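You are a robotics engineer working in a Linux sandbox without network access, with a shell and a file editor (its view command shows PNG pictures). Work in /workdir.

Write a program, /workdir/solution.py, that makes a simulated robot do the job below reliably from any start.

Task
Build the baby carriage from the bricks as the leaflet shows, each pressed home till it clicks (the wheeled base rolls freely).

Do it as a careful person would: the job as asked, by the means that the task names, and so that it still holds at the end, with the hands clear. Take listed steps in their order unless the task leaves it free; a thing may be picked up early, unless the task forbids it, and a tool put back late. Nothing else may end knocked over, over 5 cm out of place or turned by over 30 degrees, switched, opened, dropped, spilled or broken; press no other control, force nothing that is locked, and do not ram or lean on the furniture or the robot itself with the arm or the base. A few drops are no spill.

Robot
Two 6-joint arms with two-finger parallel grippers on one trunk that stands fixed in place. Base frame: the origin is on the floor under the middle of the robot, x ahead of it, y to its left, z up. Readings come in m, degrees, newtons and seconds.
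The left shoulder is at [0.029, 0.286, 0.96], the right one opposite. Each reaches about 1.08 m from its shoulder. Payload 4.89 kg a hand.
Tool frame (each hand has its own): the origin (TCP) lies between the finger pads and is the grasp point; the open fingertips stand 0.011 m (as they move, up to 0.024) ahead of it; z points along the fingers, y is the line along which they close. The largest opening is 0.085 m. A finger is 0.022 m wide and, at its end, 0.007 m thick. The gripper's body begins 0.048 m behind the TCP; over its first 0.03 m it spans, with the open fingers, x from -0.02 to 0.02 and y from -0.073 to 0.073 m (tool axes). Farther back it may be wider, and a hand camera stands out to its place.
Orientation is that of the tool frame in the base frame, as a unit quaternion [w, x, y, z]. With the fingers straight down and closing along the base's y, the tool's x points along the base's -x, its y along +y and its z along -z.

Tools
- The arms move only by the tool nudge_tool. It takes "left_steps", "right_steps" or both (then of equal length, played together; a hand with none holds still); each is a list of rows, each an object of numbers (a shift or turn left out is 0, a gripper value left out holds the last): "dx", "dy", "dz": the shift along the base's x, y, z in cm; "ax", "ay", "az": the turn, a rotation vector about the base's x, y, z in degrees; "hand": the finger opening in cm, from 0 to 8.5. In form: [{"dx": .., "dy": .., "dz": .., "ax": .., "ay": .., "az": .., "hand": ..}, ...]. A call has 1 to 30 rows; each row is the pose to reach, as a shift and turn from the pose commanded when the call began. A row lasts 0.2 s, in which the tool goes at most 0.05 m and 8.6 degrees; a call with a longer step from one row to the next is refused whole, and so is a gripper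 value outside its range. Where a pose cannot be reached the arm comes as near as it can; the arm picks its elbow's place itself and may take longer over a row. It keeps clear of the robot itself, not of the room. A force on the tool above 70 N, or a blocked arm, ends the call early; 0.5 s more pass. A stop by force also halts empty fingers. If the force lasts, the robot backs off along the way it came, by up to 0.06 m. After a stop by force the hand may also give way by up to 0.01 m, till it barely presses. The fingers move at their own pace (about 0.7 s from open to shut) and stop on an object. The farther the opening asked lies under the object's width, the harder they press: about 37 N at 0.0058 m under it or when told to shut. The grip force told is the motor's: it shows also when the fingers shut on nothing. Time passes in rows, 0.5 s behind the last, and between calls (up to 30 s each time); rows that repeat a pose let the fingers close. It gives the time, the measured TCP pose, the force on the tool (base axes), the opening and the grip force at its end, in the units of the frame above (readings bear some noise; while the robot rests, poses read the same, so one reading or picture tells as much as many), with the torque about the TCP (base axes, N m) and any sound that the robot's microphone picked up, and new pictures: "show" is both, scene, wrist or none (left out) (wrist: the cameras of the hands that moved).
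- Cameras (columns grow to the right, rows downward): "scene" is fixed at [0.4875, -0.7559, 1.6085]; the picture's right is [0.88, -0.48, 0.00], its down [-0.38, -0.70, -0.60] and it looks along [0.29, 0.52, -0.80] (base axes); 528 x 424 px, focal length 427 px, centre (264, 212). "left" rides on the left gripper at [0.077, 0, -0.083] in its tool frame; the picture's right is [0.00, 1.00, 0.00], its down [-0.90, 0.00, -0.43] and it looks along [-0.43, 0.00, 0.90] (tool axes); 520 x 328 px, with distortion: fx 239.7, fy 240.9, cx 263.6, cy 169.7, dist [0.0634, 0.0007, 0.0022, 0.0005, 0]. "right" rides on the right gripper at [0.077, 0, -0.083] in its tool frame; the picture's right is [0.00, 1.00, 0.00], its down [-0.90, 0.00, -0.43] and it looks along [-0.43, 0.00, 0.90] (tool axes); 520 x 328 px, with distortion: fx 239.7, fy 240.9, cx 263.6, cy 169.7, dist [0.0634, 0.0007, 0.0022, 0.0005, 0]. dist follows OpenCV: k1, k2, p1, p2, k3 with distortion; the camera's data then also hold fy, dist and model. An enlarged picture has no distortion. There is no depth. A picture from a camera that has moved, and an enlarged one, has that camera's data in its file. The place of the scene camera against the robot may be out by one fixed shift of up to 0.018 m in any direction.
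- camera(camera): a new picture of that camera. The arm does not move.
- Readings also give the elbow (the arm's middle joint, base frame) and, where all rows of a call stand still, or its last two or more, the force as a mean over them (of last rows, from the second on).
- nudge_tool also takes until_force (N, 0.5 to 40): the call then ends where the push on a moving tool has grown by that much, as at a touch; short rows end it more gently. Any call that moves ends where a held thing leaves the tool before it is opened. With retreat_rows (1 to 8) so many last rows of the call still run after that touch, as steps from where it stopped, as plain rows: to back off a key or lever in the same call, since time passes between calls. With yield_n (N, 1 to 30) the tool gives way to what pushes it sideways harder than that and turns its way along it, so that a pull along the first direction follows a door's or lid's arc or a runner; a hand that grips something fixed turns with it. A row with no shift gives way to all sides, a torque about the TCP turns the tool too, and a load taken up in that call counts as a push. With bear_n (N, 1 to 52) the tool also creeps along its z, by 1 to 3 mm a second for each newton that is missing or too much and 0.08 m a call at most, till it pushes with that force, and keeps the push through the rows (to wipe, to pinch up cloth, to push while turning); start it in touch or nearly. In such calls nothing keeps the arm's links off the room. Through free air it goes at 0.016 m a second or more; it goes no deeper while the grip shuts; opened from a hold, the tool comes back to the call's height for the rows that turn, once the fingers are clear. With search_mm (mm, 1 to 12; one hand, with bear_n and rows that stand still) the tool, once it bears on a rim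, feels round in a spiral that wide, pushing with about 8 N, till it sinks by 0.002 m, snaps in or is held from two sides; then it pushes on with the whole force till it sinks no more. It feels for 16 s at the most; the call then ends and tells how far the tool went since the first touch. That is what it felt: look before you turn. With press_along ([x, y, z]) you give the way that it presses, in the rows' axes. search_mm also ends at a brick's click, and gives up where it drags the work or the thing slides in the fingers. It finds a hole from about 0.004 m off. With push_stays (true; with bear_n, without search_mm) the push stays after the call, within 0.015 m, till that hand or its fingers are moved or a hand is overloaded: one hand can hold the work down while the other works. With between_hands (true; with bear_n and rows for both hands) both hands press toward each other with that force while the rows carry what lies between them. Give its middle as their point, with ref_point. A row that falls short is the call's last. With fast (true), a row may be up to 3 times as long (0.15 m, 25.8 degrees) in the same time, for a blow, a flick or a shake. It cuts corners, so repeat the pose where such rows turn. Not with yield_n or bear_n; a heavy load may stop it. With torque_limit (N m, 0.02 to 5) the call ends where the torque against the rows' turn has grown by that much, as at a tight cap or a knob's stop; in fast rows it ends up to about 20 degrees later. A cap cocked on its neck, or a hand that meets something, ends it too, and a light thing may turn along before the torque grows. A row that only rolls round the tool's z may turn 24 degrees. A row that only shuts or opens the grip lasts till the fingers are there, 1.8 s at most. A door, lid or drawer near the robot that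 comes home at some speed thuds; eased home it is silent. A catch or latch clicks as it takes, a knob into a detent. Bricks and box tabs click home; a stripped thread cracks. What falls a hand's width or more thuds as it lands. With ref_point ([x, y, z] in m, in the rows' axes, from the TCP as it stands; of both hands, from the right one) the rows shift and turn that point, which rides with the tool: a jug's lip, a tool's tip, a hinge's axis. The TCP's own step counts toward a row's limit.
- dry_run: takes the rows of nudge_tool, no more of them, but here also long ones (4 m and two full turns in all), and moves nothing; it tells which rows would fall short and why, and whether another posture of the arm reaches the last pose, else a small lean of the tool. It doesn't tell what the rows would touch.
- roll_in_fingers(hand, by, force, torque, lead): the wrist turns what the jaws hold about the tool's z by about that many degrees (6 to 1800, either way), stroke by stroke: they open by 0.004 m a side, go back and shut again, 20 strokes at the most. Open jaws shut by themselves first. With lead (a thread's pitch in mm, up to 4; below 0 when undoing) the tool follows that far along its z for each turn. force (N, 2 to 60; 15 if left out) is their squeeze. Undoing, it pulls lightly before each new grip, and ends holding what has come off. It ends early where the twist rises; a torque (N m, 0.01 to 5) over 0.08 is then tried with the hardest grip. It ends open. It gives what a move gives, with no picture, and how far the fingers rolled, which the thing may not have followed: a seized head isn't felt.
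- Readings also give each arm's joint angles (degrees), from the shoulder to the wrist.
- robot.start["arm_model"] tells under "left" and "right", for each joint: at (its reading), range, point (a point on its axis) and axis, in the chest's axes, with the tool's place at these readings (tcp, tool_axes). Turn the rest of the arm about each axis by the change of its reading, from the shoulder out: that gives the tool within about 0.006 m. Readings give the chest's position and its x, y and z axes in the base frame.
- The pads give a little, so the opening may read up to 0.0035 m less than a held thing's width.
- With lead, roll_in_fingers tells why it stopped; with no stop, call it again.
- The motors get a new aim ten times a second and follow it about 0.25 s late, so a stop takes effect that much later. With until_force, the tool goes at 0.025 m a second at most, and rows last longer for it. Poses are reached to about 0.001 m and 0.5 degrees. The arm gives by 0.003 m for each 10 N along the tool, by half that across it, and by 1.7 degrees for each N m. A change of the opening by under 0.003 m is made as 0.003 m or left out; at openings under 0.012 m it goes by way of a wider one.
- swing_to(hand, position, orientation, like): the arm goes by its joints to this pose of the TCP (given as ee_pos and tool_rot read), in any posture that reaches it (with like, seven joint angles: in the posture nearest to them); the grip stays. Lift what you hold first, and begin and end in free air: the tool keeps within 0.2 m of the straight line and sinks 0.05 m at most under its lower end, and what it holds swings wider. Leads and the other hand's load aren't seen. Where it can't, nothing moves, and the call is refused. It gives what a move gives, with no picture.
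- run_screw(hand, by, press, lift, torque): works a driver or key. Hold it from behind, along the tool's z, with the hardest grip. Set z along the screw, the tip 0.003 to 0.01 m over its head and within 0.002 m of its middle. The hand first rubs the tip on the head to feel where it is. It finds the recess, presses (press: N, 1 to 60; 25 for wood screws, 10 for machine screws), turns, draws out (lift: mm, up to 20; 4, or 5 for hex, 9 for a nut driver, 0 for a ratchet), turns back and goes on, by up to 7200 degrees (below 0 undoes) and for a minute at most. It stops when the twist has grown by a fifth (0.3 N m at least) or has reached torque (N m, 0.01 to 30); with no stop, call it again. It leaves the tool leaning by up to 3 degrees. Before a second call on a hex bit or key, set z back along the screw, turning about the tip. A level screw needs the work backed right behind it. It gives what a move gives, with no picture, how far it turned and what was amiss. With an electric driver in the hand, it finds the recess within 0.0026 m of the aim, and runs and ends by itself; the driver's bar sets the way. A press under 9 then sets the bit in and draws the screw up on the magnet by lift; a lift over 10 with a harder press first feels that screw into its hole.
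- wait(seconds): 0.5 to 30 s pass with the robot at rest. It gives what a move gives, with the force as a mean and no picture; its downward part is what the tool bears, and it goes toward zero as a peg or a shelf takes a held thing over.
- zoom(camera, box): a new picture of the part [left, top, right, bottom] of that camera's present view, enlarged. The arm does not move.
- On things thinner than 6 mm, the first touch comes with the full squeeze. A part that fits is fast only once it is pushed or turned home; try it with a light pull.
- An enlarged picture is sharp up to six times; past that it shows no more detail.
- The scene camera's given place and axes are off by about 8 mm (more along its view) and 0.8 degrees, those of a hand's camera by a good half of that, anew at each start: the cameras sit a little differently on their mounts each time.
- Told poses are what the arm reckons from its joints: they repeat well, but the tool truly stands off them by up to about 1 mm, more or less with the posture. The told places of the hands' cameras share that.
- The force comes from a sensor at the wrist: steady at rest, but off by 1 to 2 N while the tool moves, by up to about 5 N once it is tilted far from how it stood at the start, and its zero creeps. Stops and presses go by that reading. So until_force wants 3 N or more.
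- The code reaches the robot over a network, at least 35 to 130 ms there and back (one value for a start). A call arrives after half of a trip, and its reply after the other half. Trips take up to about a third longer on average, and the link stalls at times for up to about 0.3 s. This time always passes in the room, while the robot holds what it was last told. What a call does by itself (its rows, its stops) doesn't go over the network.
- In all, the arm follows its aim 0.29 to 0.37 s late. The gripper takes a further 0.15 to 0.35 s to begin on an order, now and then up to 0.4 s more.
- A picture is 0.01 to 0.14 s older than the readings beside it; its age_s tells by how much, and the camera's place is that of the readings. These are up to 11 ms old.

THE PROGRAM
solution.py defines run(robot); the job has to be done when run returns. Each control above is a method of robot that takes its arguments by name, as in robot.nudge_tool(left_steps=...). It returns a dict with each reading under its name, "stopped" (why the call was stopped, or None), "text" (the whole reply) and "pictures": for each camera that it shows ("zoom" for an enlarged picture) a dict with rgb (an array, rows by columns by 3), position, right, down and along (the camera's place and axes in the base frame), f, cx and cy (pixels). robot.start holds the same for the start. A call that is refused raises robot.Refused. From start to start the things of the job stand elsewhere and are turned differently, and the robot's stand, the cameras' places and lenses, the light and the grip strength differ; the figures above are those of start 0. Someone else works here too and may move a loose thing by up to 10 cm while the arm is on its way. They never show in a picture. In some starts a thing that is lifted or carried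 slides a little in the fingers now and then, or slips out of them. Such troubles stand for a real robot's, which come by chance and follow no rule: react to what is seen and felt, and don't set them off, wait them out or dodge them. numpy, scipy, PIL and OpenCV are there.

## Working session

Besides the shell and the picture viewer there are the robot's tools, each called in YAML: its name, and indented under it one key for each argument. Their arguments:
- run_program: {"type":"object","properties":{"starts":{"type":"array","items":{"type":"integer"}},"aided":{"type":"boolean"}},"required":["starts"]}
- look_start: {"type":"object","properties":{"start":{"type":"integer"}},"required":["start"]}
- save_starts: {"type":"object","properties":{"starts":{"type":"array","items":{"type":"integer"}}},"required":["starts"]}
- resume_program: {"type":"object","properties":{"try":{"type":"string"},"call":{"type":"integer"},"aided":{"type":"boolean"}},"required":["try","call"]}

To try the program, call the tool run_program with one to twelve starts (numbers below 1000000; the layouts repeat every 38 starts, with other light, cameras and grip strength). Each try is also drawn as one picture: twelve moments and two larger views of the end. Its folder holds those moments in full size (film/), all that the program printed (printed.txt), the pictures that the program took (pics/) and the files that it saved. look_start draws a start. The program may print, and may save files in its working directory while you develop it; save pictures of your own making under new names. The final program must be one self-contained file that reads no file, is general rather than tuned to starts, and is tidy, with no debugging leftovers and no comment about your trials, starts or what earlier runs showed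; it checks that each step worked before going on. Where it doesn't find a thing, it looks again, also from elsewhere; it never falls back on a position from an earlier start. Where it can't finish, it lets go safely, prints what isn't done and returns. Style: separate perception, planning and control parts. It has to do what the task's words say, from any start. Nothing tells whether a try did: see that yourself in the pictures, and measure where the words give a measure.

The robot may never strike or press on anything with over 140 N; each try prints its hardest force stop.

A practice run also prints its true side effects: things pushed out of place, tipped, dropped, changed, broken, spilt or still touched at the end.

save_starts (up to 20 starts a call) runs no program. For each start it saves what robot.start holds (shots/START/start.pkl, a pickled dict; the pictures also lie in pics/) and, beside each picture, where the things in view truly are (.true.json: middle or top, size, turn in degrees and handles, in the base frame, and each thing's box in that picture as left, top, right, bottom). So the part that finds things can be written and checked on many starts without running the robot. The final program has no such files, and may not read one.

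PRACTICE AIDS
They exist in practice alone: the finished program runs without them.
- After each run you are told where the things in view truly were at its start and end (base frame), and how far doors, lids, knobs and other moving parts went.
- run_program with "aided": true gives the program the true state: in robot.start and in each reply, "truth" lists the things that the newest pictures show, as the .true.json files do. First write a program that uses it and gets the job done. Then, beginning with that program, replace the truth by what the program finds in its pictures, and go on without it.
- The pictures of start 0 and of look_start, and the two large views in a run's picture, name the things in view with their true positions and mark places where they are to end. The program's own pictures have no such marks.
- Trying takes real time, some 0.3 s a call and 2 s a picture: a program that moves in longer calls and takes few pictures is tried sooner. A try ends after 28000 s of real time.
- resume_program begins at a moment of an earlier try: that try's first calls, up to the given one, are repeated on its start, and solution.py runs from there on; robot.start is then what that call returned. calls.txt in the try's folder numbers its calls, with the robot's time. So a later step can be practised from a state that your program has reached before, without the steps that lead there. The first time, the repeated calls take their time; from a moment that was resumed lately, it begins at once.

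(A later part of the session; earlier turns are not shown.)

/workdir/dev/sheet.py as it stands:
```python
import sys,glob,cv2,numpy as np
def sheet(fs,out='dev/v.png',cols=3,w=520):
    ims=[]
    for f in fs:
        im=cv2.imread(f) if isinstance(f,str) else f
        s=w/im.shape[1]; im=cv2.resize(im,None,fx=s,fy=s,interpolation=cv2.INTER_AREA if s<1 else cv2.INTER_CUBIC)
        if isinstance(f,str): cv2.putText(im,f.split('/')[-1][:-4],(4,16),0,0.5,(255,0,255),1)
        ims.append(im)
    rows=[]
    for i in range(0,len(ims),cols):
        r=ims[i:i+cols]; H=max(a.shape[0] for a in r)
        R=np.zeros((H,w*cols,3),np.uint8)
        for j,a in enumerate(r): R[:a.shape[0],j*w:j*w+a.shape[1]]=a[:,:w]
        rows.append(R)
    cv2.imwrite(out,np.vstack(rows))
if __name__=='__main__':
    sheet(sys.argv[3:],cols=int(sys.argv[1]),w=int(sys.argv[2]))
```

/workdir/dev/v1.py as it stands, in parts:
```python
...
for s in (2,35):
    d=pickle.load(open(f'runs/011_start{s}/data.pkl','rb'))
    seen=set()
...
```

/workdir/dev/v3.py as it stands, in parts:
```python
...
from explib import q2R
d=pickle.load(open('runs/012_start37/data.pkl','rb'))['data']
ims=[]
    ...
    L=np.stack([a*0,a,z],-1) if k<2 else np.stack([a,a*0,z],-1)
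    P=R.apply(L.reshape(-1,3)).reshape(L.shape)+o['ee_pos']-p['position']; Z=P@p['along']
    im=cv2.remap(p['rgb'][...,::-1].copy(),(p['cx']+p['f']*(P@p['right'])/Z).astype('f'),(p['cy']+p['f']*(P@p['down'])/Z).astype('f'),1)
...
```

View /workdir/dev/v.png

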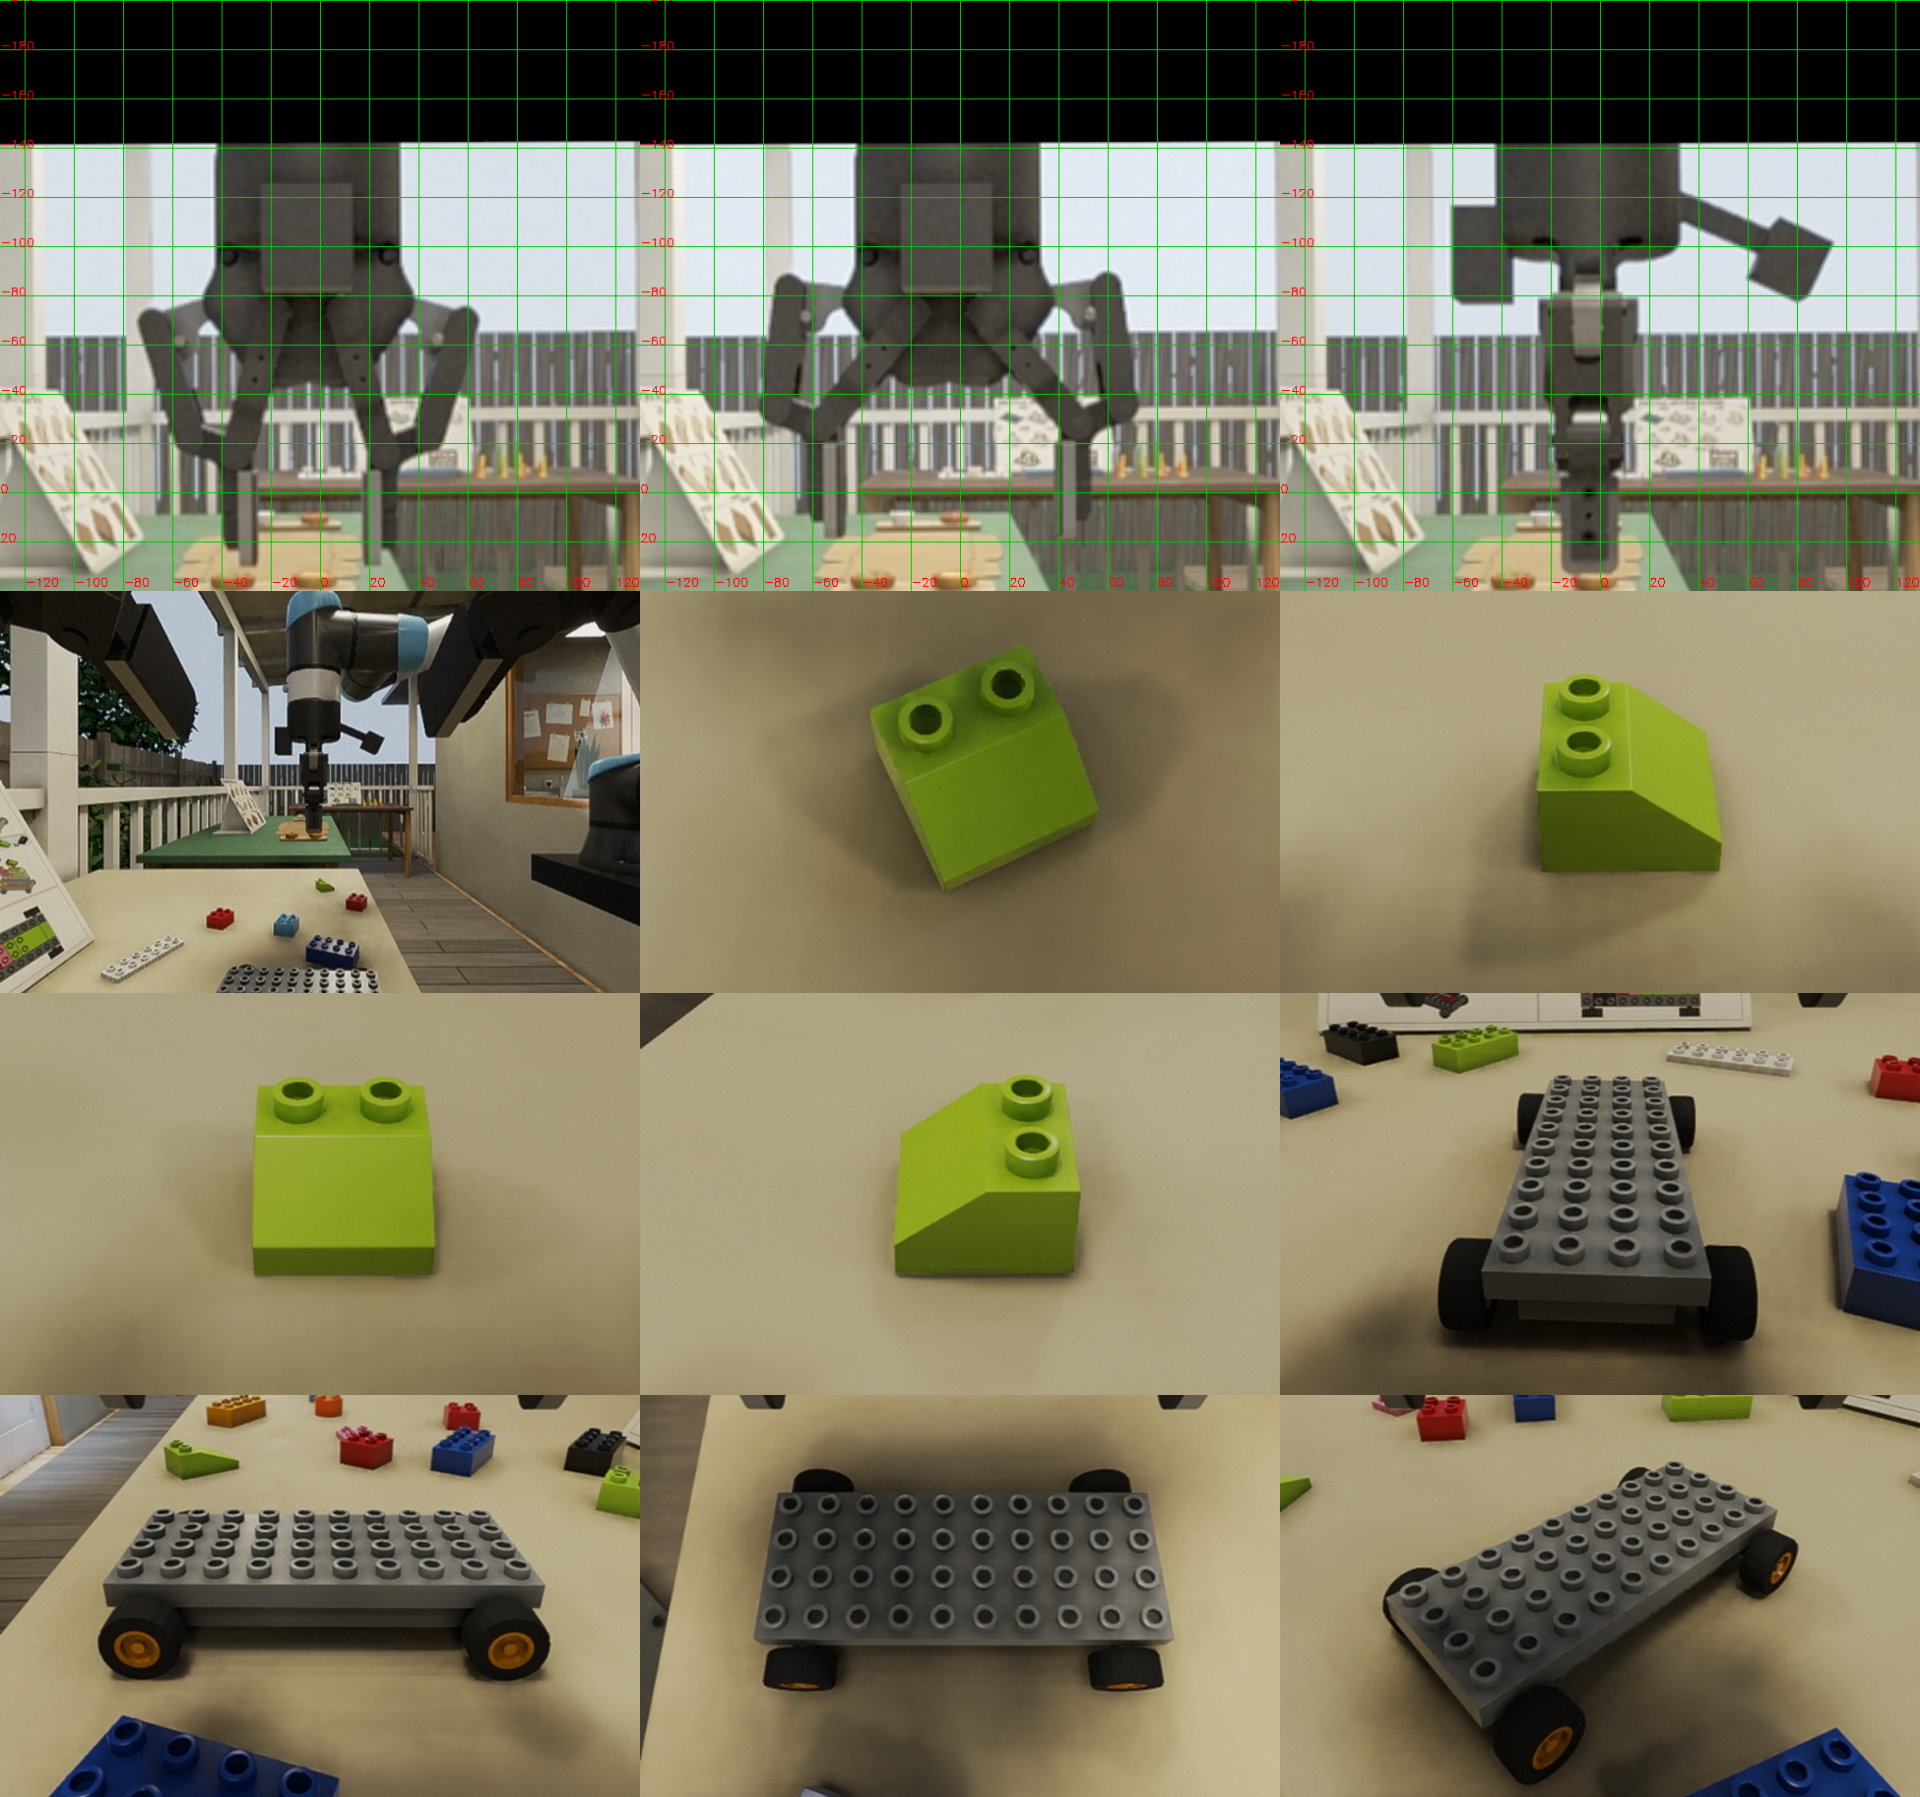

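```bash
cd /workdir; mkdir -p src; cat > src/a_head.py <<'E'
"""Builds the brick baby carriage of the leaflet with a two-armed robot.

The file has five parts: geometry, the model (parts, leaflet, hand), perception,
planning and control.  Lengths are in metres, angles in degrees, and a pose is a
4 x 4 matrix.  A part's own frame has its origin in the middle of its underside,
x along its length and z up through its studs.
"""
import itertools
from dataclasses import dataclass

import cv2
import numpy as np
from scipy.spatial.transform import Rotation

# =============================================================================
# Geometry
# =============================================================================

MM = 0.001


def make_pose(position=(0, 0, 0), turn=(0, 0, 0)):
    """The pose with this position and this rotation vector."""
    pose = np.eye(4)
    pose[:3, :3] = cv2.Rodrigues(np.radians(np.asarray(turn, float)))[0]
    pose[:3, 3] = position
    return pose


def level_pose(x, y, z, yaw=0.0):
    return make_pose((x, y, z), (0, 0, yaw))


def shifted(pose, shift):
    moved = pose.copy()
    moved[:3, 3] += shift
    return moved


def inverse(pose):
    result = np.eye(4)
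    result[:3, :3] = pose[:3, :3].T
    result[:3, 3] = -pose[:3, :3].T @ pose[:3, 3]
    return result


def transform(pose, points):
    return np.asarray(points) @ pose[:3, :3].T + pose[:3, 3]


def turn_of(pose):
    return Rotation.from_matrix(pose[:3, :3]).as_rotvec(degrees=True)


def yaw_of(pose):
    return np.degrees(np.arctan2(pose[1, 0], pose[0, 0]))


def lean_of(pose):
    """The angle between the pose's z and the vertical."""
    return np.degrees(np.arccos(np.clip(pose[2, 2], -1, 1)))


def wrap(angle, period=360.0):
    return (angle + period / 2) % period - period / 2


def heading(yaw):
    return np.array([np.cos(np.radians(yaw)), np.sin(np.radians(yaw)), 0.0])


def flat_distance(a, b):
    return float(np.hypot(*(a[:2, 3] - b[:2, 3])))


def span(limit, step):
    """Evenly spaced values from -limit to limit, zero among them."""
    count = int(round(limit / step))
    return np.arange(-count, count + 1) * step


@dataclass(frozen=True)
class Box:
    pose: np.ndarray
    half: np.ndarray

    @staticmethod
    def between(low, high):
        low, high = np.minimum(low, high), np.maximum(low, high)
        return Box(make_pose((low + high) / 2), (high - low) / 2)

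    def moved(self, pose):
        return Box(pose @ self.pose, self.half)

    def grown(self, margin):
        return Box(self.pose, self.half + margin)

    def corners(self):
        return transform(self.pose, np.array(list(itertools.product((-1, 1), repeat=3))) * self.half)

    def planes(self):
        """Rows (normal, offset) with normal . point <= offset inside the box."""
        normals = np.vstack([self.pose[:3, :3].T, -self.pose[:3, :3].T])
        return np.c_[normals, normals @ self.pose[:3, 3] + np.tile(self.half, 2)]


def box_gaps(first, second):
    """For each pair of boxes from the two lists, the widest gap along a separating axis."""
    axes_a = np.array([box.pose[:3, :3].T for box in first])[:, None]
    axes_b = np.array([box.pose[:3, :3].T for box in second])[None]
    axes_a, axes_b = np.broadcast_arrays(axes_a, axes_b)
    crosses = np.cross(axes_a[:, :, :, None], axes_b[:, :, None]).reshape(len(first), len(second), 9, 3)
    crosses /= np.maximum(np.linalg.norm(crosses, axis=-1, keepdims=True), 1e-6)
    axes = np.concatenate([axes_a, axes_b, crosses], axis=2)
    apart = np.array([box.pose[:3, 3] for box in first])[:, None] - [box.pose[:3, 3] for box in second]
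    half_a = np.array([box.half for box in first])[:, None, None]
    half_b = np.array([box.half for box in second])[None, :, None]
    gaps = (np.abs(axes @ apart[..., None])[..., 0]
            - (np.abs(axes @ axes_a.swapaxes(-1, -2)) * half_a).sum(-1)
            - (np.abs(axes @ axes_b.swapaxes(-1, -2)) * half_b).sum(-1))
    return np.where(np.linalg.norm(axes, axis=-1) > 0.5, gaps, -np.inf).max(-1)


def clearance(first, second):
    return float(box_gaps(first, second).min()) if first and second else np.inf


def moved_planes(pose, planes):
    normals = planes[:, :3] @ pose[:3, :3].T
    return np.c_[normals, planes[:, 3] + normals @ pose[:3, 3]]


def hidden(points, eye, solids):
    """Which points have one of the convex solids between them and the eye."""
    covered = np.zeros(len(points), bool)
    for planes in solids:
        at_point = points @ planes[:, :3].T - planes[:, 3] + 0.2 * MM
        at_eye = planes[:, :3] @ eye - planes[:, 3] + 0.2 * MM
        crossing = at_point / (at_point - at_eye + 1e-12)
        enter = np.where(at_point > 0, np.where(at_eye > 0, 2.0, crossing), 0.0).max(1)
        leave = np.where((at_point <= 0) & (at_eye > 0), crossing, 1.0).min(1)
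        covered |= enter < leave
    return covered

E
cat > src/b_model.py <<'E'

# =============================================================================
# The model: parts, leaflet and hand
# =============================================================================

PITCH = 16 * MM
PLAY = 0.2 * MM
BRICK_HEIGHT = 19.2 * MM
PLATE_HEIGHT = 6.4 * MM
SLOPE_LIP = 6.4 * MM
STUD_HEIGHT = 4.2 * MM
STUD_RADIUS = 4.7 * MM
HOLE_RADIUS = 3.0 * MM
DECK_HEIGHT = 32 * MM
DECK_THICKNESS = 9.6 * MM
WHEEL_RADIUS = 14.5 * MM
WHEEL_BASE = 131 * MM
WHEEL_SPAN = (34 * MM, 45 * MM)
EDGE_SPACING = 1.5 * MM


@dataclass(frozen=True)
class Wireframe:
    """Points on the edges of a thing, the edges' directions there, and the solids that hide some."""
    points: np.ndarray
    tangents: np.ndarray
    on_stud: np.ndarray
    solids: tuple = ()

    def moved(self, pose):
        return Wireframe(transform(pose, self.points), self.tangents @ pose[:3, :3].T, self.on_stud,
                         tuple(moved_planes(pose, planes) for planes in self.solids))

    def only(self, chosen):
        return Wireframe(self.points[chosen], self.tangents[chosen], self.on_stud[chosen], self.solids)

    @staticmethod
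    def joined(frames):
        return Wireframe(np.vstack([frame.points for frame in frames]),
                         np.vstack([frame.tangents for frame in frames]),
                         np.hstack([frame.on_stud for frame in frames]),
                         tuple(planes for frame in frames for planes in frame.solids))

    @staticmethod
    def line(start, end, spacing=EDGE_SPACING):
        start, end = np.asarray(start, float), np.asarray(end, float)
        length = np.linalg.norm(end - start)
        count = max(2, int(length / spacing))
        share = (np.arange(count)[:, None] + 1) / (count + 1)
        return Wireframe(start + share * (end - start), np.tile((end - start) / length, (count, 1)),
                         np.zeros(count, bool))

    @staticmethod
    def circle(centre, radius, on_stud=False):
        """A level circle."""
        count = 4 * int(np.ceil(np.pi * radius / 2 / EDGE_SPACING))
        angle = 2 * np.pi * np.arange(count) / count
        outward = np.c_[np.cos(angle), np.sin(angle), np.zeros(count)]
        return Wireframe(centre + radius * outward, np.cross((0, 0, 1), outward), np.full(count, on_stud))

    @staticmethod
    def cylinder(foot, radius, height, sides):
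        """The top rim and the solid of an upright cylinder."""
        angle = 2 * np.pi * np.arange(sides) / sides
        normals = np.c_[np.cos(angle), np.sin(angle), np.zeros(sides)]
        inner = radius * np.cos(np.pi / sides)
        planes = np.vstack([np.c_[normals, normals @ foot + inner],
                            (0, 0, 1, foot[2] + height), (0, 0, -1, -foot[2])])
        rim = Wireframe.circle(foot + (0, 0, height), radius)
        return Wireframe(rim.points, rim.tangents, rim.on_stud, (planes,))

    @staticmethod
    def prism(profile, half_width):
        """A solid with this anticlockwise (x, z) profile, drawn out along y."""
        lines, planes = [], [(0, 1, 0, half_width), (0, -1, 0, half_width)]
        for (x0, z0), (x1, z1) in zip(profile, profile[1:] + profile[:1]):
            lines.append(Wireframe.line((x0, -half_width, z0), (x0, half_width, z0)))
            lines += [Wireframe.line((x0, y, z0), (x1, y, z1)) for y in (-half_width, half_width)]
            normal = np.array([z1 - z0, 0, x0 - x1]) / np.hypot(x1 - x0, z1 - z0)
            planes.append((*normal, normal @ (x0, 0, z0)))
        edges = Wireframe.joined(lines)
        return Wireframe(edges.points, edges.tangents, edges.on_stud, (np.array(planes),))

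    @staticmethod
    def stud(foot):
        outside = Wireframe.cylinder(foot, STUD_RADIUS, STUD_HEIGHT, 8)
        both = Wireframe.joined([outside, Wireframe.circle(foot + (0, 0, STUD_HEIGHT), HOLE_RADIUS)])
        return Wireframe(both.points, both.tangents, ~both.on_stud, both.solids)


class Kind:
    """A sort of part.  A slope has its studs at the -x end and falls toward +x."""

    def __init__(self, name, colour, columns, height=BRICK_HEIGHT, form="block"):
        self.name, self.colour, self.height, self.form = name, colour, height, form
        rows = 4 if form == "base" else 2
        self.length, self.width = columns * PITCH - PLAY, rows * PITCH - PLAY
        self.symmetry = 360 if form == "slope" else 90 if columns == rows else 180
        self.studs = np.array([((column + 0.5 - columns / 2) * PITCH, (row + 0.5 - rows / 2) * PITCH, height)
                               for column in range(1 if form == "slope" else columns) for row in range(rows)])
        self.body = self._body()
        self.wireframe = Wireframe.joined([self.body] + [Wireframe.stud(foot) for foot in self.studs])
        self.boxes = self._boxes()

    def _body(self):
        end = self.length / 2
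        if self.form == "round":
            return Wireframe.joined([Wireframe.cylinder(np.zeros(3), end, self.height, 24),
                                     Wireframe.circle(np.zeros(3), end)])
        low = self.height - DECK_THICKNESS if self.form == "base" else 0.0
        front = [(end, SLOPE_LIP), (PITCH - end, self.height)] if self.form == "slope" else [(end, self.height)]
        return Wireframe.prism([(-end, low), (end, low), *front, (-end, self.height)], self.width / 2)

    def _boxes(self):
        end, side = self.length / 2, self.width / 2
        boxes = [Box.between(np.array([-end, -side, 0]), np.array([end, side, self.height + STUD_HEIGHT]))]
        if self.form == "base":
            for x, y in itertools.product((-1, 1), repeat=2):
                boxes.append(Box.between(np.array([x * WHEEL_BASE / 2 - WHEEL_RADIUS, y * WHEEL_SPAN[0], 0]),
                                         np.array([x * WHEEL_BASE / 2 + WHEEL_RADIUS, y * WHEEL_SPAN[1],
                                                   2 * WHEEL_RADIUS])))
        return boxes

    @property
    def middle(self):
        return np.array([0, 0, self.height / 2])


BASE = Kind("wheeled base", "grey", 10, DECK_HEIGHT, "base")
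ORANGE = Kind("orange round brick", "orange", 2, form="round")
RED = Kind("red 2x2 brick", "red", 2)
WHITE = Kind("white 2x6 plate", "white", 6, PLATE_HEIGHT)
BLUE = Kind("blue 2x4 brick", "blue", 4)
SKY = Kind("light blue 2x2 brick", "sky", 2)
YELLOW = Kind("yellow 2x4 brick", "yellow", 4)
PINK = Kind("pink 2x2 plate", "pink", 2, PLATE_HEIGHT)
GREEN_4 = Kind("green 2x4 brick", "green", 4)
GREEN_3 = Kind("green 2x3 brick", "green", 3)
SLOPE_2 = Kind("green 2x2 slope", "green", 2, form="slope")
SLOPE_3 = Kind("green 2x3 slope", "green", 3, form="slope")
BLACK = Kind("black 2x4 brick", "black", 4)


@dataclass(frozen=True)
class Slot:
    """Where the leaflet puts a part: its middle lies `column` studs from the handle's end of the base."""
    step: int
    kind: Kind
    column: float
    bricks_below: int
    plates_below: int
    yaw: float = 0.0

    @property
    def pose(self):
        height = DECK_HEIGHT + self.bricks_below * BRICK_HEIGHT + self.plates_below * PLATE_HEIGHT
        return level_pose((self.column - 5) * PITCH, 0, height, self.yaw)


LEAFLET_STEPS = (
    Slot(2, ORANGE, 1, 0, 0), Slot(2, RED, 4, 0, 0), Slot(2, RED, 8, 0, 0),
    Slot(3, WHITE, 6, 1, 0),
    Slot(4, BLUE, 4, 1, 1), Slot(4, BLUE, 8, 1, 1),
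    Slot(5, YELLOW, 6, 2, 1), Slot(5, SKY, 3, 2, 1), Slot(5, SKY, 9, 2, 1),
    Slot(6, PINK, 5, 3, 1), Slot(6, RED, 3, 3, 1), Slot(6, GREEN_4, 8, 3, 1),
    Slot(7, GREEN_3, 6.5, 4, 1), Slot(7, SLOPE_2, 9, 4, 1), Slot(7, RED, 2, 4, 1),
    Slot(8, SLOPE_3, 7.5, 5, 1), Slot(8, BLACK, 2, 5, 1, yaw=90),
)


def carriage_wireframe(slots):
    """The base with the parts of these slots on it, without the studs that they cover."""
    members = [(BASE, np.eye(4))] + [(slot.kind, slot.pose) for slot in slots]
    bodies = [kind.body.moved(pose) for kind, pose in members]
    feet = np.vstack([transform(pose, kind.studs) for kind, pose in members])
    solids = [planes for body in bodies for planes in body.solids]
    bare = [foot for foot in feet
            if not any((planes[:, :3] @ (foot + (0, 0, 2 * MM)) < planes[:, 3]).all() for planes in solids)]
    return Wireframe.joined(bodies + [Wireframe.stud(foot) for foot in bare])


def carriage_boxes(slots):
    return BASE.boxes + [box.moved(slot.pose) for slot in slots for box in slot.kind.boxes]


FULL_OPENING = 85 * MM
CAMERA_PLACE = np.array([0.077, 0.0, -0.083])


def fingertip(opening):
    """How far the fingertips stand ahead of the grasp point."""
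    return float(np.interp(opening / MM, (20, 32, 45, 55, 70, 85), (24.2, 23.8, 22.1, 19.9, 16.4, 11.1))) * MM


def hand_boxes(opening):
    """The hand in the tool frame: the two pads first, then fingers, knuckles, body, camera and wrist."""
    inner, tip = opening / 2 / MM, fingertip(opening) / MM
    pairs = [((-11, inner, tip - 38), (11, inner + 7.5, tip)),
             ((-9, inner + 7, tip - 40), (9, inner + 13.5, tip - 5)),
             ((-15, inner - 2, tip - 58), (15, inner + 35, tip - 37)),
             ((-20, 0, -95), (20, min(76, inner + 49), tip - 58))]
    spans = [((low[0], side * low[1], low[2]), (high[0], side * high[1], high[2]))
             for low, high in pairs for side in (1, -1)]
    spans += [((-56, -42, -150), (40, 42, -82)), ((40, -18, -120), (100, 18, -82)),
              ((-60, -60, -300), (60, 60, -150))]
    return [Box.between(np.array(low) * MM, np.array(high) * MM) for low, high in spans]

E
cat > src/c_fit.py <<'E'

# =============================================================================
# Perception: fitting wireframes to pictures
# =============================================================================

LEVEL = np.array([1.0, 1.0, 0.0, 0.0, 0.0, 1e3])


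class View:
    """An enlarged picture from a hand camera.  `mount` corrects the camera's told pose."""

    def __init__(self, picture, tool, opening, mount):
        self.rgb = np.ascontiguousarray(picture["rgb"])
        self.focal = float(picture["f"])
        self.centre = np.array([picture["cx"], picture["cy"]], float) - 0.5
        self.size = np.array(self.rgb.shape[1::-1])
        self.told = np.eye(4)
        axes = np.c_[picture["right"], picture["down"], picture["along"]]
        self.told[:3, :3] = Rotation.from_matrix(axes).as_matrix()
        self.told[:3, 3] = picture["position"]
        self.tool, self.opening, self.mount = tool, opening, mount
        self.smooth = cv2.GaussianBlur(self.rgb.astype(np.float32), (0, 0), 0.8)
        self.fields = {}

    @property
    def camera(self):
        return self.told @ self.mount

    @property
    def eye(self):
        return self.camera[:3, 3]

    def project(self, points):
        local = transform(inverse(self.camera), points)
        return self.centre + self.focal * local[..., :2] / np.maximum(local[..., 2:], 1e-3)

    def on_level(self, pixels, height):
        """Where the lines of sight through these pixels meet a level plane."""
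        flat = (np.asarray(pixels, float) - self.centre) / self.focal
        rays = np.concatenate([flat, np.ones_like(flat[..., :1])], -1) @ self.camera[:3, :3].T
        return self.eye + rays * (height - self.eye[2]) / np.minimum(rays[..., 2:], -1e-3)

    def inside(self, pixels, border=0):
        return ((pixels >= border) & (pixels <= self.size - 1 - border)).all(-1)

    def scale_at(self, point):
        """Pixels per metre at that point."""
        return self.focal / max(transform(inverse(self.camera), point)[2], 0.02)

    def hand_solids(self):
        return tuple(box.grown(1 * MM).moved(self.tool).planes() for box in hand_boxes(self.opening)[:8])

    def normals(self, frame):
        """The picture's unit normals of the edges of a wireframe in the base frame."""
        step = self.project(frame.points + 0.1 * MM * frame.tangents) - self.project(frame.points)
        return step[:, ::-1] * (1, -1) / np.maximum(np.linalg.norm(step, axis=1, keepdims=True), 1e-9)

    def direction_field(self, blur):
        """Per pixel, the direction across the edges about it as (cos, sin) of its double angle.

        The length is near 1 at a clean edge and near 0 on bare or muddled ground.
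        """
        blur = round(max(blur, 0.5) * 2) / 2
        if blur not in self.fields:
            dx = cv2.Scharr(self.smooth, -1, 1, 0, scale=1 / 32)
            dy = cv2.Scharr(self.smooth, -1, 0, 1, scale=1 / 32)
            xx, yy, xy = (cv2.GaussianBlur(term.sum(2), (0, 0), blur) for term in (dx * dx, dy * dy, dx * dy))
            floor = 3 * np.median(xx + yy) + 1.0
            self.fields[blur] = np.dstack([xx - yy, 2 * xy]) / (xx + yy + floor)[..., None]
        return self.fields[blur]


def visible_part(view, frame, pose, screens=()):
    """The wireframe's points that the view shows at this pose, with other solids in the way."""
    world = transform(pose, frame.points)
    seen = view.inside(view.project(world), 3)
    eye = transform(inverse(pose), view.eye)
    seen[seen] = ~hidden(frame.points[seen], eye, frame.solids)
    seen[seen] = ~hidden(world[seen], view.eye, tuple(screens) + view.hand_solids())
    return frame.only(seen)


def edge_support(view, frame, poses, blur):
    """For each pose and point of a wireframe, from -1 to 1, whether the picture has such an edge there."""
    poses = np.asarray(poses).reshape(-1, 4, 4)
    field = view.direction_field(blur)
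    local = inverse(view.camera) @ poses
    rotation = local[:, :3, :3].swapaxes(1, 2).astype(np.float32)
    points = frame.points.astype(np.float32) @ rotation + local[:, None, :3, 3].astype(np.float32)
    tangents = frame.tangents.astype(np.float32) @ rotation
    flat = points[..., :2] / np.maximum(points[..., 2:], 1e-3)
    along = tangents[..., :2] - flat * tangents[..., 2:]
    pixels = np.rint(view.centre + view.focal * flat).astype(np.int32)
    found = field[np.clip(pixels[..., 1], 0, view.size[1] - 1), np.clip(pixels[..., 0], 0, view.size[0] - 1)]
    x, y = along[..., 0], along[..., 1]
    support = ((y * y - x * x) * found[..., 0] - 2 * x * y * found[..., 1]) / (x * x + y * y + 1e-9)
    return support * view.inside(pixels)


def best_pose(view, frame, poses, slack, most_points=400):
    """Of many poses, the one whose edges the picture shows best, each edge within about `slack`."""
    frame = frame.only(slice(None, None, 1 + len(frame.points) // most_points))
    blur = slack * view.scale_at(poses[0][:3, 3]) / 2
    scores = np.hstack([edge_support(view, frame, poses[first:first + 1000], blur).sum(1)
                        for first in range(0, len(poses), 1000)])
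    return poses[int(np.argmax(scores))]


def poses_about(pose, shifts, turns, pivot=(0, 0, 0)):
    """The pose, turned about its point `pivot` by each of the turns and moved by each of the shifts."""
    about = transform(pose, pivot)
    turned = np.array([make_pose(about, turn) @ shifted(pose, -about) for turn in turns])
    poses = np.repeat(turned[None], len(shifts), 0)
    poses[:, :, :3, 3] += np.asarray(shifts)[:, None]
    return poses.reshape(-1, 4, 4)


def edge_offsets(view, frame, reach):
    """From each point of a wireframe in the base frame, the way to the edge near it: normals, pixels, weights."""
    pixels, normals = view.project(frame.points), view.normals(frame)
    steps = span(reach + 1.5, 0.5)
    samples = pixels[:, None] + steps[:, None] * normals[:, None]
    profile = 0
    for side in (-1.0, 0.0, 1.0):
        at = (samples + side * normals[:, None, ::-1] * (1, -1)).astype(np.float32)
        profile += cv2.remap(view.smooth, at, None, cv2.INTER_CUBIC, borderMode=cv2.BORDER_REPLICATE) / 3
    slope = np.linalg.norm(profile[:, 2:] - profile[:, :-2], axis=2)
    before, peak, after = slope[:, :-2], slope[:, 1:-1], slope[:, 2:]
    merit = np.where((peak >= before) & (peak > after), peak * np.exp(-0.5 * (steps[2:-2] / reach) ** 2), 0)
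    rows, best = np.arange(len(pixels)), merit.argmax(1)
    before, peak, after = before[rows, best], peak[rows, best], after[rows, best]
    offsets = steps[2:-2][best] + 0.25 * (after - before) / np.maximum(2 * peak - before - after, 1e-6)
    weights = np.where(merit[rows, best] > 0, peak ** 2 / (peak ** 2 + 6.0 ** 2), 0)
    return normals, offsets, weights


def motion_rows(view, points, normals, about):
    """How the points move along their normals, in pixels, per shift (m) and turn (rad) about a point."""
    camera = view.camera
    local = transform(inverse(camera), points)
    depth = local[:, 2:]
    pull = view.focal / depth * np.c_[normals, -(normals * local[:, :2] / depth).sum(1)] @ camera[:3, :3].T
    return np.c_[pull, np.cross(points - about, pull)]


def robust_weights(offsets, weights, reach):
    return weights / (1 + (offsets / max(reach / 3, 0.5)) ** 2)


def refine(view, frame, pose, freedom, reaches=(1.2, 0.8, 0.6, 0.5, 0.4, 0.4)):
    """Pulls a wireframe onto the picture's edges.

    `freedom` tells how far it may be off along and about the base's axes (m, degrees); `reaches`
    tell how far from each point its edge is sought, in mm, round after round.
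    """
    if len(frame.points) < 12:
        return pose
    spread = np.r_[freedom[:3], np.radians(freedom[3:])]
    stiffness = np.diag(1 / np.maximum(spread, 1e-7) ** 2)
    gone = np.zeros(6)
    for reach in reaches:
        placed = frame.moved(pose)
        about = placed.points.mean(0) if freedom[2] > 0 else pose[:3, 3]
        reach = max(reach * MM * view.scale_at(about), 1.5)
        normals, offsets, weights = edge_offsets(view, placed, reach)
        rows = motion_rows(view, placed.points, normals, about)
        step = np.zeros(6)
        for _ in range(3):
            trust = robust_weights(offsets - rows @ step, weights, reach) * 0.2
            step = np.linalg.solve(rows.T @ (rows * trust[:, None]) + stiffness,
                                   rows.T @ (offsets * trust) - stiffness @ gone)
        gone += step
        pose = make_pose(about + step[:3], np.degrees(step[3:])) @ shifted(pose, -about)
    return pose


def agreement(view, frame, pose):
    """How well, from 0 to 1, the picture shows the visible part of a wireframe at this pose."""
    if len(frame.points) < 12:
        return 0.0
    return float(edge_support(view, frame, pose, 0.2 * MM * view.scale_at(pose[:3, 3])).mean())

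E
cat > dev/build.py <<'E'
import glob,sys
src=''.join(open(f).read() for f in sorted(glob.glob('/workdir/src/*.py')))
src=src.rstrip('\n')+'\n'
open('/workdir/dev/sol.py','w').write(src)
if len(sys.argv)>1:
    extra=''.join('\n\n'+open(f).read() for f in sys.argv[1:] if f!='final')
    open('/workdir/solution.py','w').write(src+extra)
E
cat > dev/util.py <<'E'
import pickle,sys,cv2,numpy as np,time
sys.path.insert(0,'/workdir/dev')
from sol import *
from sheet import sheet
np.set_printoptions(precision=3,suppress=True,linewidth=200)
def tool_of(pos,q):
    T=np.eye(4); T[:3,:3]=Rotation.from_quat([q[1],q[2],q[3],q[0]]).as_matrix(); T[:3,3]=pos; return T
def mkview(e,mount=None): return View(e['pic'],tool_of(e['pos'],e['rot']),e['width'],np.eye(4) if mount is None else mount)
def draw(v,items,z=2,crop=False):
    im=cv2.resize(v.rgb[...,::-1],None,fx=z,fy=z,interpolation=cv2.INTER_CUBIC); allp=[]
    for it in items:
        fr,pose=it[:2]; col=it[2] if len(it)>2 else (255,0,255)
        P=(v.project(transform(pose,fr.points))+0.5)*z-0.5; allp.append(P)
        for p in P: cv2.circle(im,(int(p[0]*16),int(p[1]*16)),14,col,-1,cv2.LINE_AA,4)
    if crop:
        P=np.vstack(allp); c=(P.min(0)+P.max(0))/2; h=max((P.max(0)-P.min(0)))/2+15
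        im=cv2.getRectSubPix(im,(int(2*h),int(2*h)),(float(c[0]),float(c[1])))
    return im
NAMES={'grey wheeled base':BASE,'red two-by-two brick':RED,'orange round brick':ORANGE,'white two-by-six building plate':WHITE,'blue two-by-four brick':BLUE,'light blue two-by-two brick':SKY,'yellow two-by-four brick':YELLOW,'pink two-by-two building plate':PINK,'light green two-by-four brick':GREEN_4,'light green two-by-three brick':GREEN_3,'light green two-by-two sloped brick':SLOPE_2,'light green two-by-three sloped brick':SLOPE_3,'black two-by-four brick':BLACK}
E
cat > dev/t1.py <<'E'
from util import *
d=pickle.load(open('runs/012_start37/data.pkl','rb'))['data']
ims=[]
for e in d[4:]:
    v=mkview(e)
    k,p=(SLOPE_2,level_pose(0.678,-0.468,0.74,-155)) if e['tag']=='slope2' else (BASE,level_pose(0.714,-0.092,0.74,-3))
    if k is SLOPE_2: p=level_pose(0.678,-0.468,0.74,-155)
    t=time.time()
    fr=visible_part(v,k.wireframe,p)
    p=best_pose(v,fr,poses_about(p,[(x,y,0) for x in span(7*MM,1*MM) for y in span(7*MM,1*MM)],[(0,0,a) for a in (-1,0,1)]),1.2*MM)
    p=refine(v,fr,p,np.array([1,1,1,2,2,10]))
    p=refine(v,fr,p,np.array([1,1,1,2,2,10]))
    print(e['tag'],p[:3,3]*1000,turn_of(p),agreement(v,fr,p),time.time()-t)
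    ims.append(draw(v,[(fr,p)],z=3,crop=True))
sheet(ims,cols=4,w=500)
E
python3 dev/build.py; python3 dev/t1.py
```

```text
slope2 [ 683.116 -472.208  738.125] [  -0.682    0.458 -154.557] 0.9063975811004639 0.05944561958312988
slope2 [ 676.307 -474.755  740.848] [  -0.648   -0.043 -154.593] 0.9081062078475952 0.049546241760253906
slope2 [ 683.939 -470.073  741.238] [  -2.747   -0.58  -154.646] 0.9185139536857605 0.04554486274719238
slope2 [ 679.585 -461.482  740.964] [  -0.908   -0.157 -154.623] 0.8656286001205444 0.0480501651763916
base [717.47  -96.817 742.231] [ 0.101  0.294 -2.775] 0.725636899471283 0.10167336463928223
base [718.603 -89.515 742.418] [-0.258  0.15  -2.775] 0.7331518530845642 0.10062384605407715
base [718.674 -88.632 739.754] [-0.36   0.111 -2.91 ] 0.8999406695365906 0.10525822639465332
base [719.497 -93.251 741.721] [-0.146  0.444 -2.737] 0.8273199200630188 0.1092076301574707
```

View /workdir/dev/v.png

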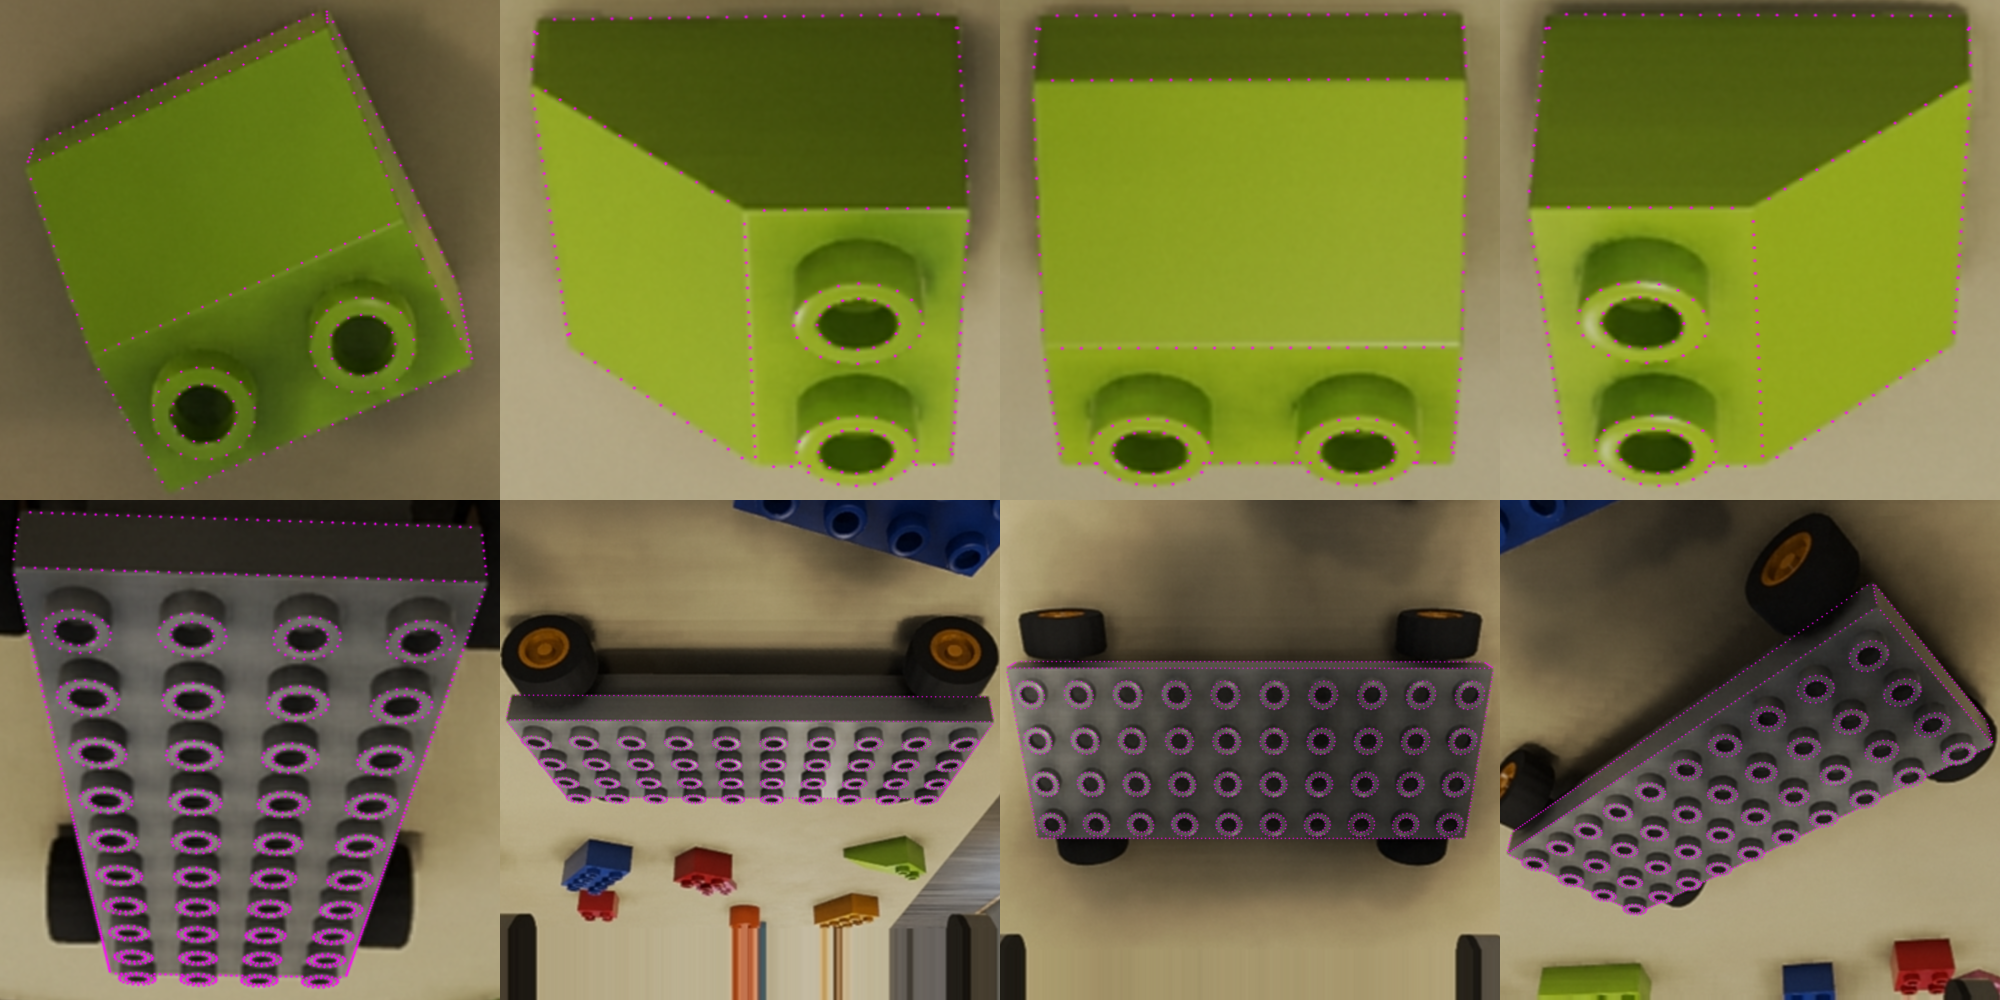

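```bash
cd /workdir; sed -i 's/^from scipy.spatial.transform import Rotation/from scipy.optimize import least_squares\nfrom scipy.spatial.transform import Rotation/' src/a_head.py
cat >> src/c_fit.py <<'E'

def solve_mount(sightings):
    """The camera's offset on its mount, from (view, fitted pose) pairs of the base standing still.

    Returns the offset, the base's pose and the largest misfit left.
    """
    marks = BASE.studs[[0, 3, -4, -1]]
    seen = [transform(inverse(view.camera) @ pose, marks) for view, pose in sightings]
    first = sightings[0][1]

    def misfits(values):
        mount, base = make_pose(values[:3], values[3:6]), level_pose(*values[6:])
        return np.array([transform(view.told @ mount, points) - transform(base, marks)
                         for (view, _), points in zip(sightings, seen)])

    def cost(values):
        return np.r_[misfits(values).ravel() / (0.5 * MM), values[:3] / (4 * MM), values[3:6] / 0.5]

    values = least_squares(cost, np.r_[np.zeros(6), first[:3, 3], yaw_of(first)], x_scale="jac").x
    return make_pose(values[:3], values[3:6]), level_pose(*values[6:]), float(np.abs(misfits(values)).max())

E
cat > dev/t2.py <<'E'
from util import *
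def lock(v,k,p,r=9*MM):
    fr=visible_part(v,k.wireframe,p)
    p=best_pose(v,fr,poses_about(p,[(x,y,0) for x in span(r,1*MM) for y in span(r,1*MM)],[(0,0,a) for a in (-1,0,1)]),1.2*MM)
    return fr,p
fits=[]
for s in (2,8,10,13,14,35):
    D=pickle.load(open(f'runs/011_start{s}/data.pkl','rb'))
    b=[t for t in D['truth'] if 'base' in t['name']][0]
    for h in ('left','right'):
        S=[]
        for e in D['data']:
            if e['tag']=='calib' and e['hand']==h:
                v=mkview(e); fr,p=lock(v,BASE,level_pose(*b['centre'][:2],0.74,b['yaw']))
                for _ in range(2): p=refine(v,fr,p,np.array([1,1,1,2,2,10]))
                if agreement(v,fr,p)>0.4: S.append((v,p))
        M,B,mis=solve_mount(S)
        errs=[]
        for e in D['data']:
            if e['tag'] in NAMES and e['hand']==h:
                v=mkview(e,M); k=NAMES[e['tag']]
                t=min([t for t in D['truth'] if t['name']==e['tag']],key=lambda t:np.linalg.norm(v.project(np.array(t['centre']))-[260,164]))
                p0=level_pose(*t['centre'][:2],B[2,3],t['yaw'])
                fr,p=lock(v,k,p0,3*MM); p=refine(v,fr,p,LEVEL)
                pf=refine(v,fr,p,np.array([1,1,1,0,0,10]))
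                errs.append([*(p-p0)[:2,3]*1000,wrap(yaw_of(p)-t['yaw']),agreement(v,fr,p),(pf-p)[2,3]*1000])
                fits.append((s,k.name,e,M,pf))
        errs=np.array(errs)
        print(s,h,len(S),'M',M[:3,3]*1000,turn_of(M),'B',(B[:3,3]-[*b['centre'][:2],0.74])*1000,'mis %.2f'%(mis*1000),'| mean',errs.mean(0).round(2),'sd',errs.std(0).round(2))
        fits+=[(s,BASE.name,dict(pic=None,view=v),None,p) for v,p in S]
pickle.dump(fits,open('dev/fits.pkl','wb'))
E
python3 dev/build.py; python3 dev/t2.py
```

```text
2 left 5 M [ 1.823 -0.038 -9.115] [0.145 0.372 0.003] B [-0.937  0.207 -0.34 ] mis 0.21 | mean [-0.59  0.38  0.05  0.93 -1.15] sd [0.28 0.25 0.31 0.02 0.28]
2 right 5 M [-2.627 -0.423 -8.464] [ 0.008 -0.08  -0.223] B [-1.08   1.173 -1.793] mis 0.37 | mean [-0.56  1.18 -0.13  0.89 -0.73] sd [0.34 0.36 0.25 0.03 0.41]
8 left 5 M [ -2.366   6.035 -15.369] [-0.443  2.048 -3.517] B [ 3.777  7.067 10.719] mis 2.99 | mean [-0.3  -0.18  3.02  0.64 -1.4 ] sd [0.64 1.38 1.64 0.36 1.62]
8 right 5 M [-1.119  1.95   9.24 ] [0.264 0.49  0.583] B [ 0.01   0.984 -1.533] mis 3.18 | mean [ 0.37  0.84 -0.74  0.89 -0.86] sd [0.3  0.21 0.15 0.02 0.6 ]
10 left 5 M [ -2.195  55.347 -42.766] [ 8.442  2.461 -4.684] B [-0.699  8.916 58.788] mis 40.18 | mean [-0.39  3.01  3.24  0.33  0.18] sd [2.23 0.84 2.26 0.13 1.45]
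10 right 5 M [-4.043 -4.643  2.768] [-0.3   -0.125  0.162] B [ 0.256  0.109 -0.128] mis 0.98 | mean [ 0.3   0.48  0.06  0.85 -1.26] sd [0.25 0.45 0.38 0.05 0.56]
13 left 5 M [ 0.356 -5.39  -8.2  ] [-0.43  -0.296  0.136] B [-1.76  -0.873 -0.887] mis 0.47 | mean [-1.23 -0.67  0.1   0.91 -1.14] sd [0.16 0.18 0.33 0.01 0.29]
13 right 5 M [-7.071 -0.161 -8.225] [ 0.085  0.138 -0.452] B [-0.715 -0.162  1.456] mis 0.55 | mean [ 0.13  0.27 -0.15  0.87 -1.52] sd [0.51 0.2  0.32 0.02 0.44]
14 left 4 M [-3.188  7.833 -4.564] [ 0.272  0.084 -0.521] B [ 1.416 -0.313  0.187] mis 0.40 | mean [ 1.41 -0.38  0.3   0.91 -1.64] sd [0.28 0.26 0.27 0.02 0.4 ]
14 right 5 M [-1.309 -2.109  2.6  ] [-0.116 -0.648  0.223] B [ 0.789 -0.417  0.473] mis 0.93 | mean [ 0.48 -0.64  0.1   0.91 -1.24] sd [0.37 0.38 0.3  0.01 0.37]
35 left 5 M [-1.128 -1.161  5.226] [0.052 0.37  1.2  ] B [-1.768 -0.537 -1.555] mis 2.91 | mean [-1.62 -0.83 -0.62  0.87 -0.89] sd [0.43 0.32 0.24 0.04 0.6 ]
35 right 5 M [4.07  1.195 3.331] [ 0.019  0.101 -0.061] B [-1.345  0.323 -1.02 ] mis 0.20 | mean [-0.98  0.63 -0.11  0.89 -0.95] sd [0.18 0.41 0.25 0.03 0.44]
```

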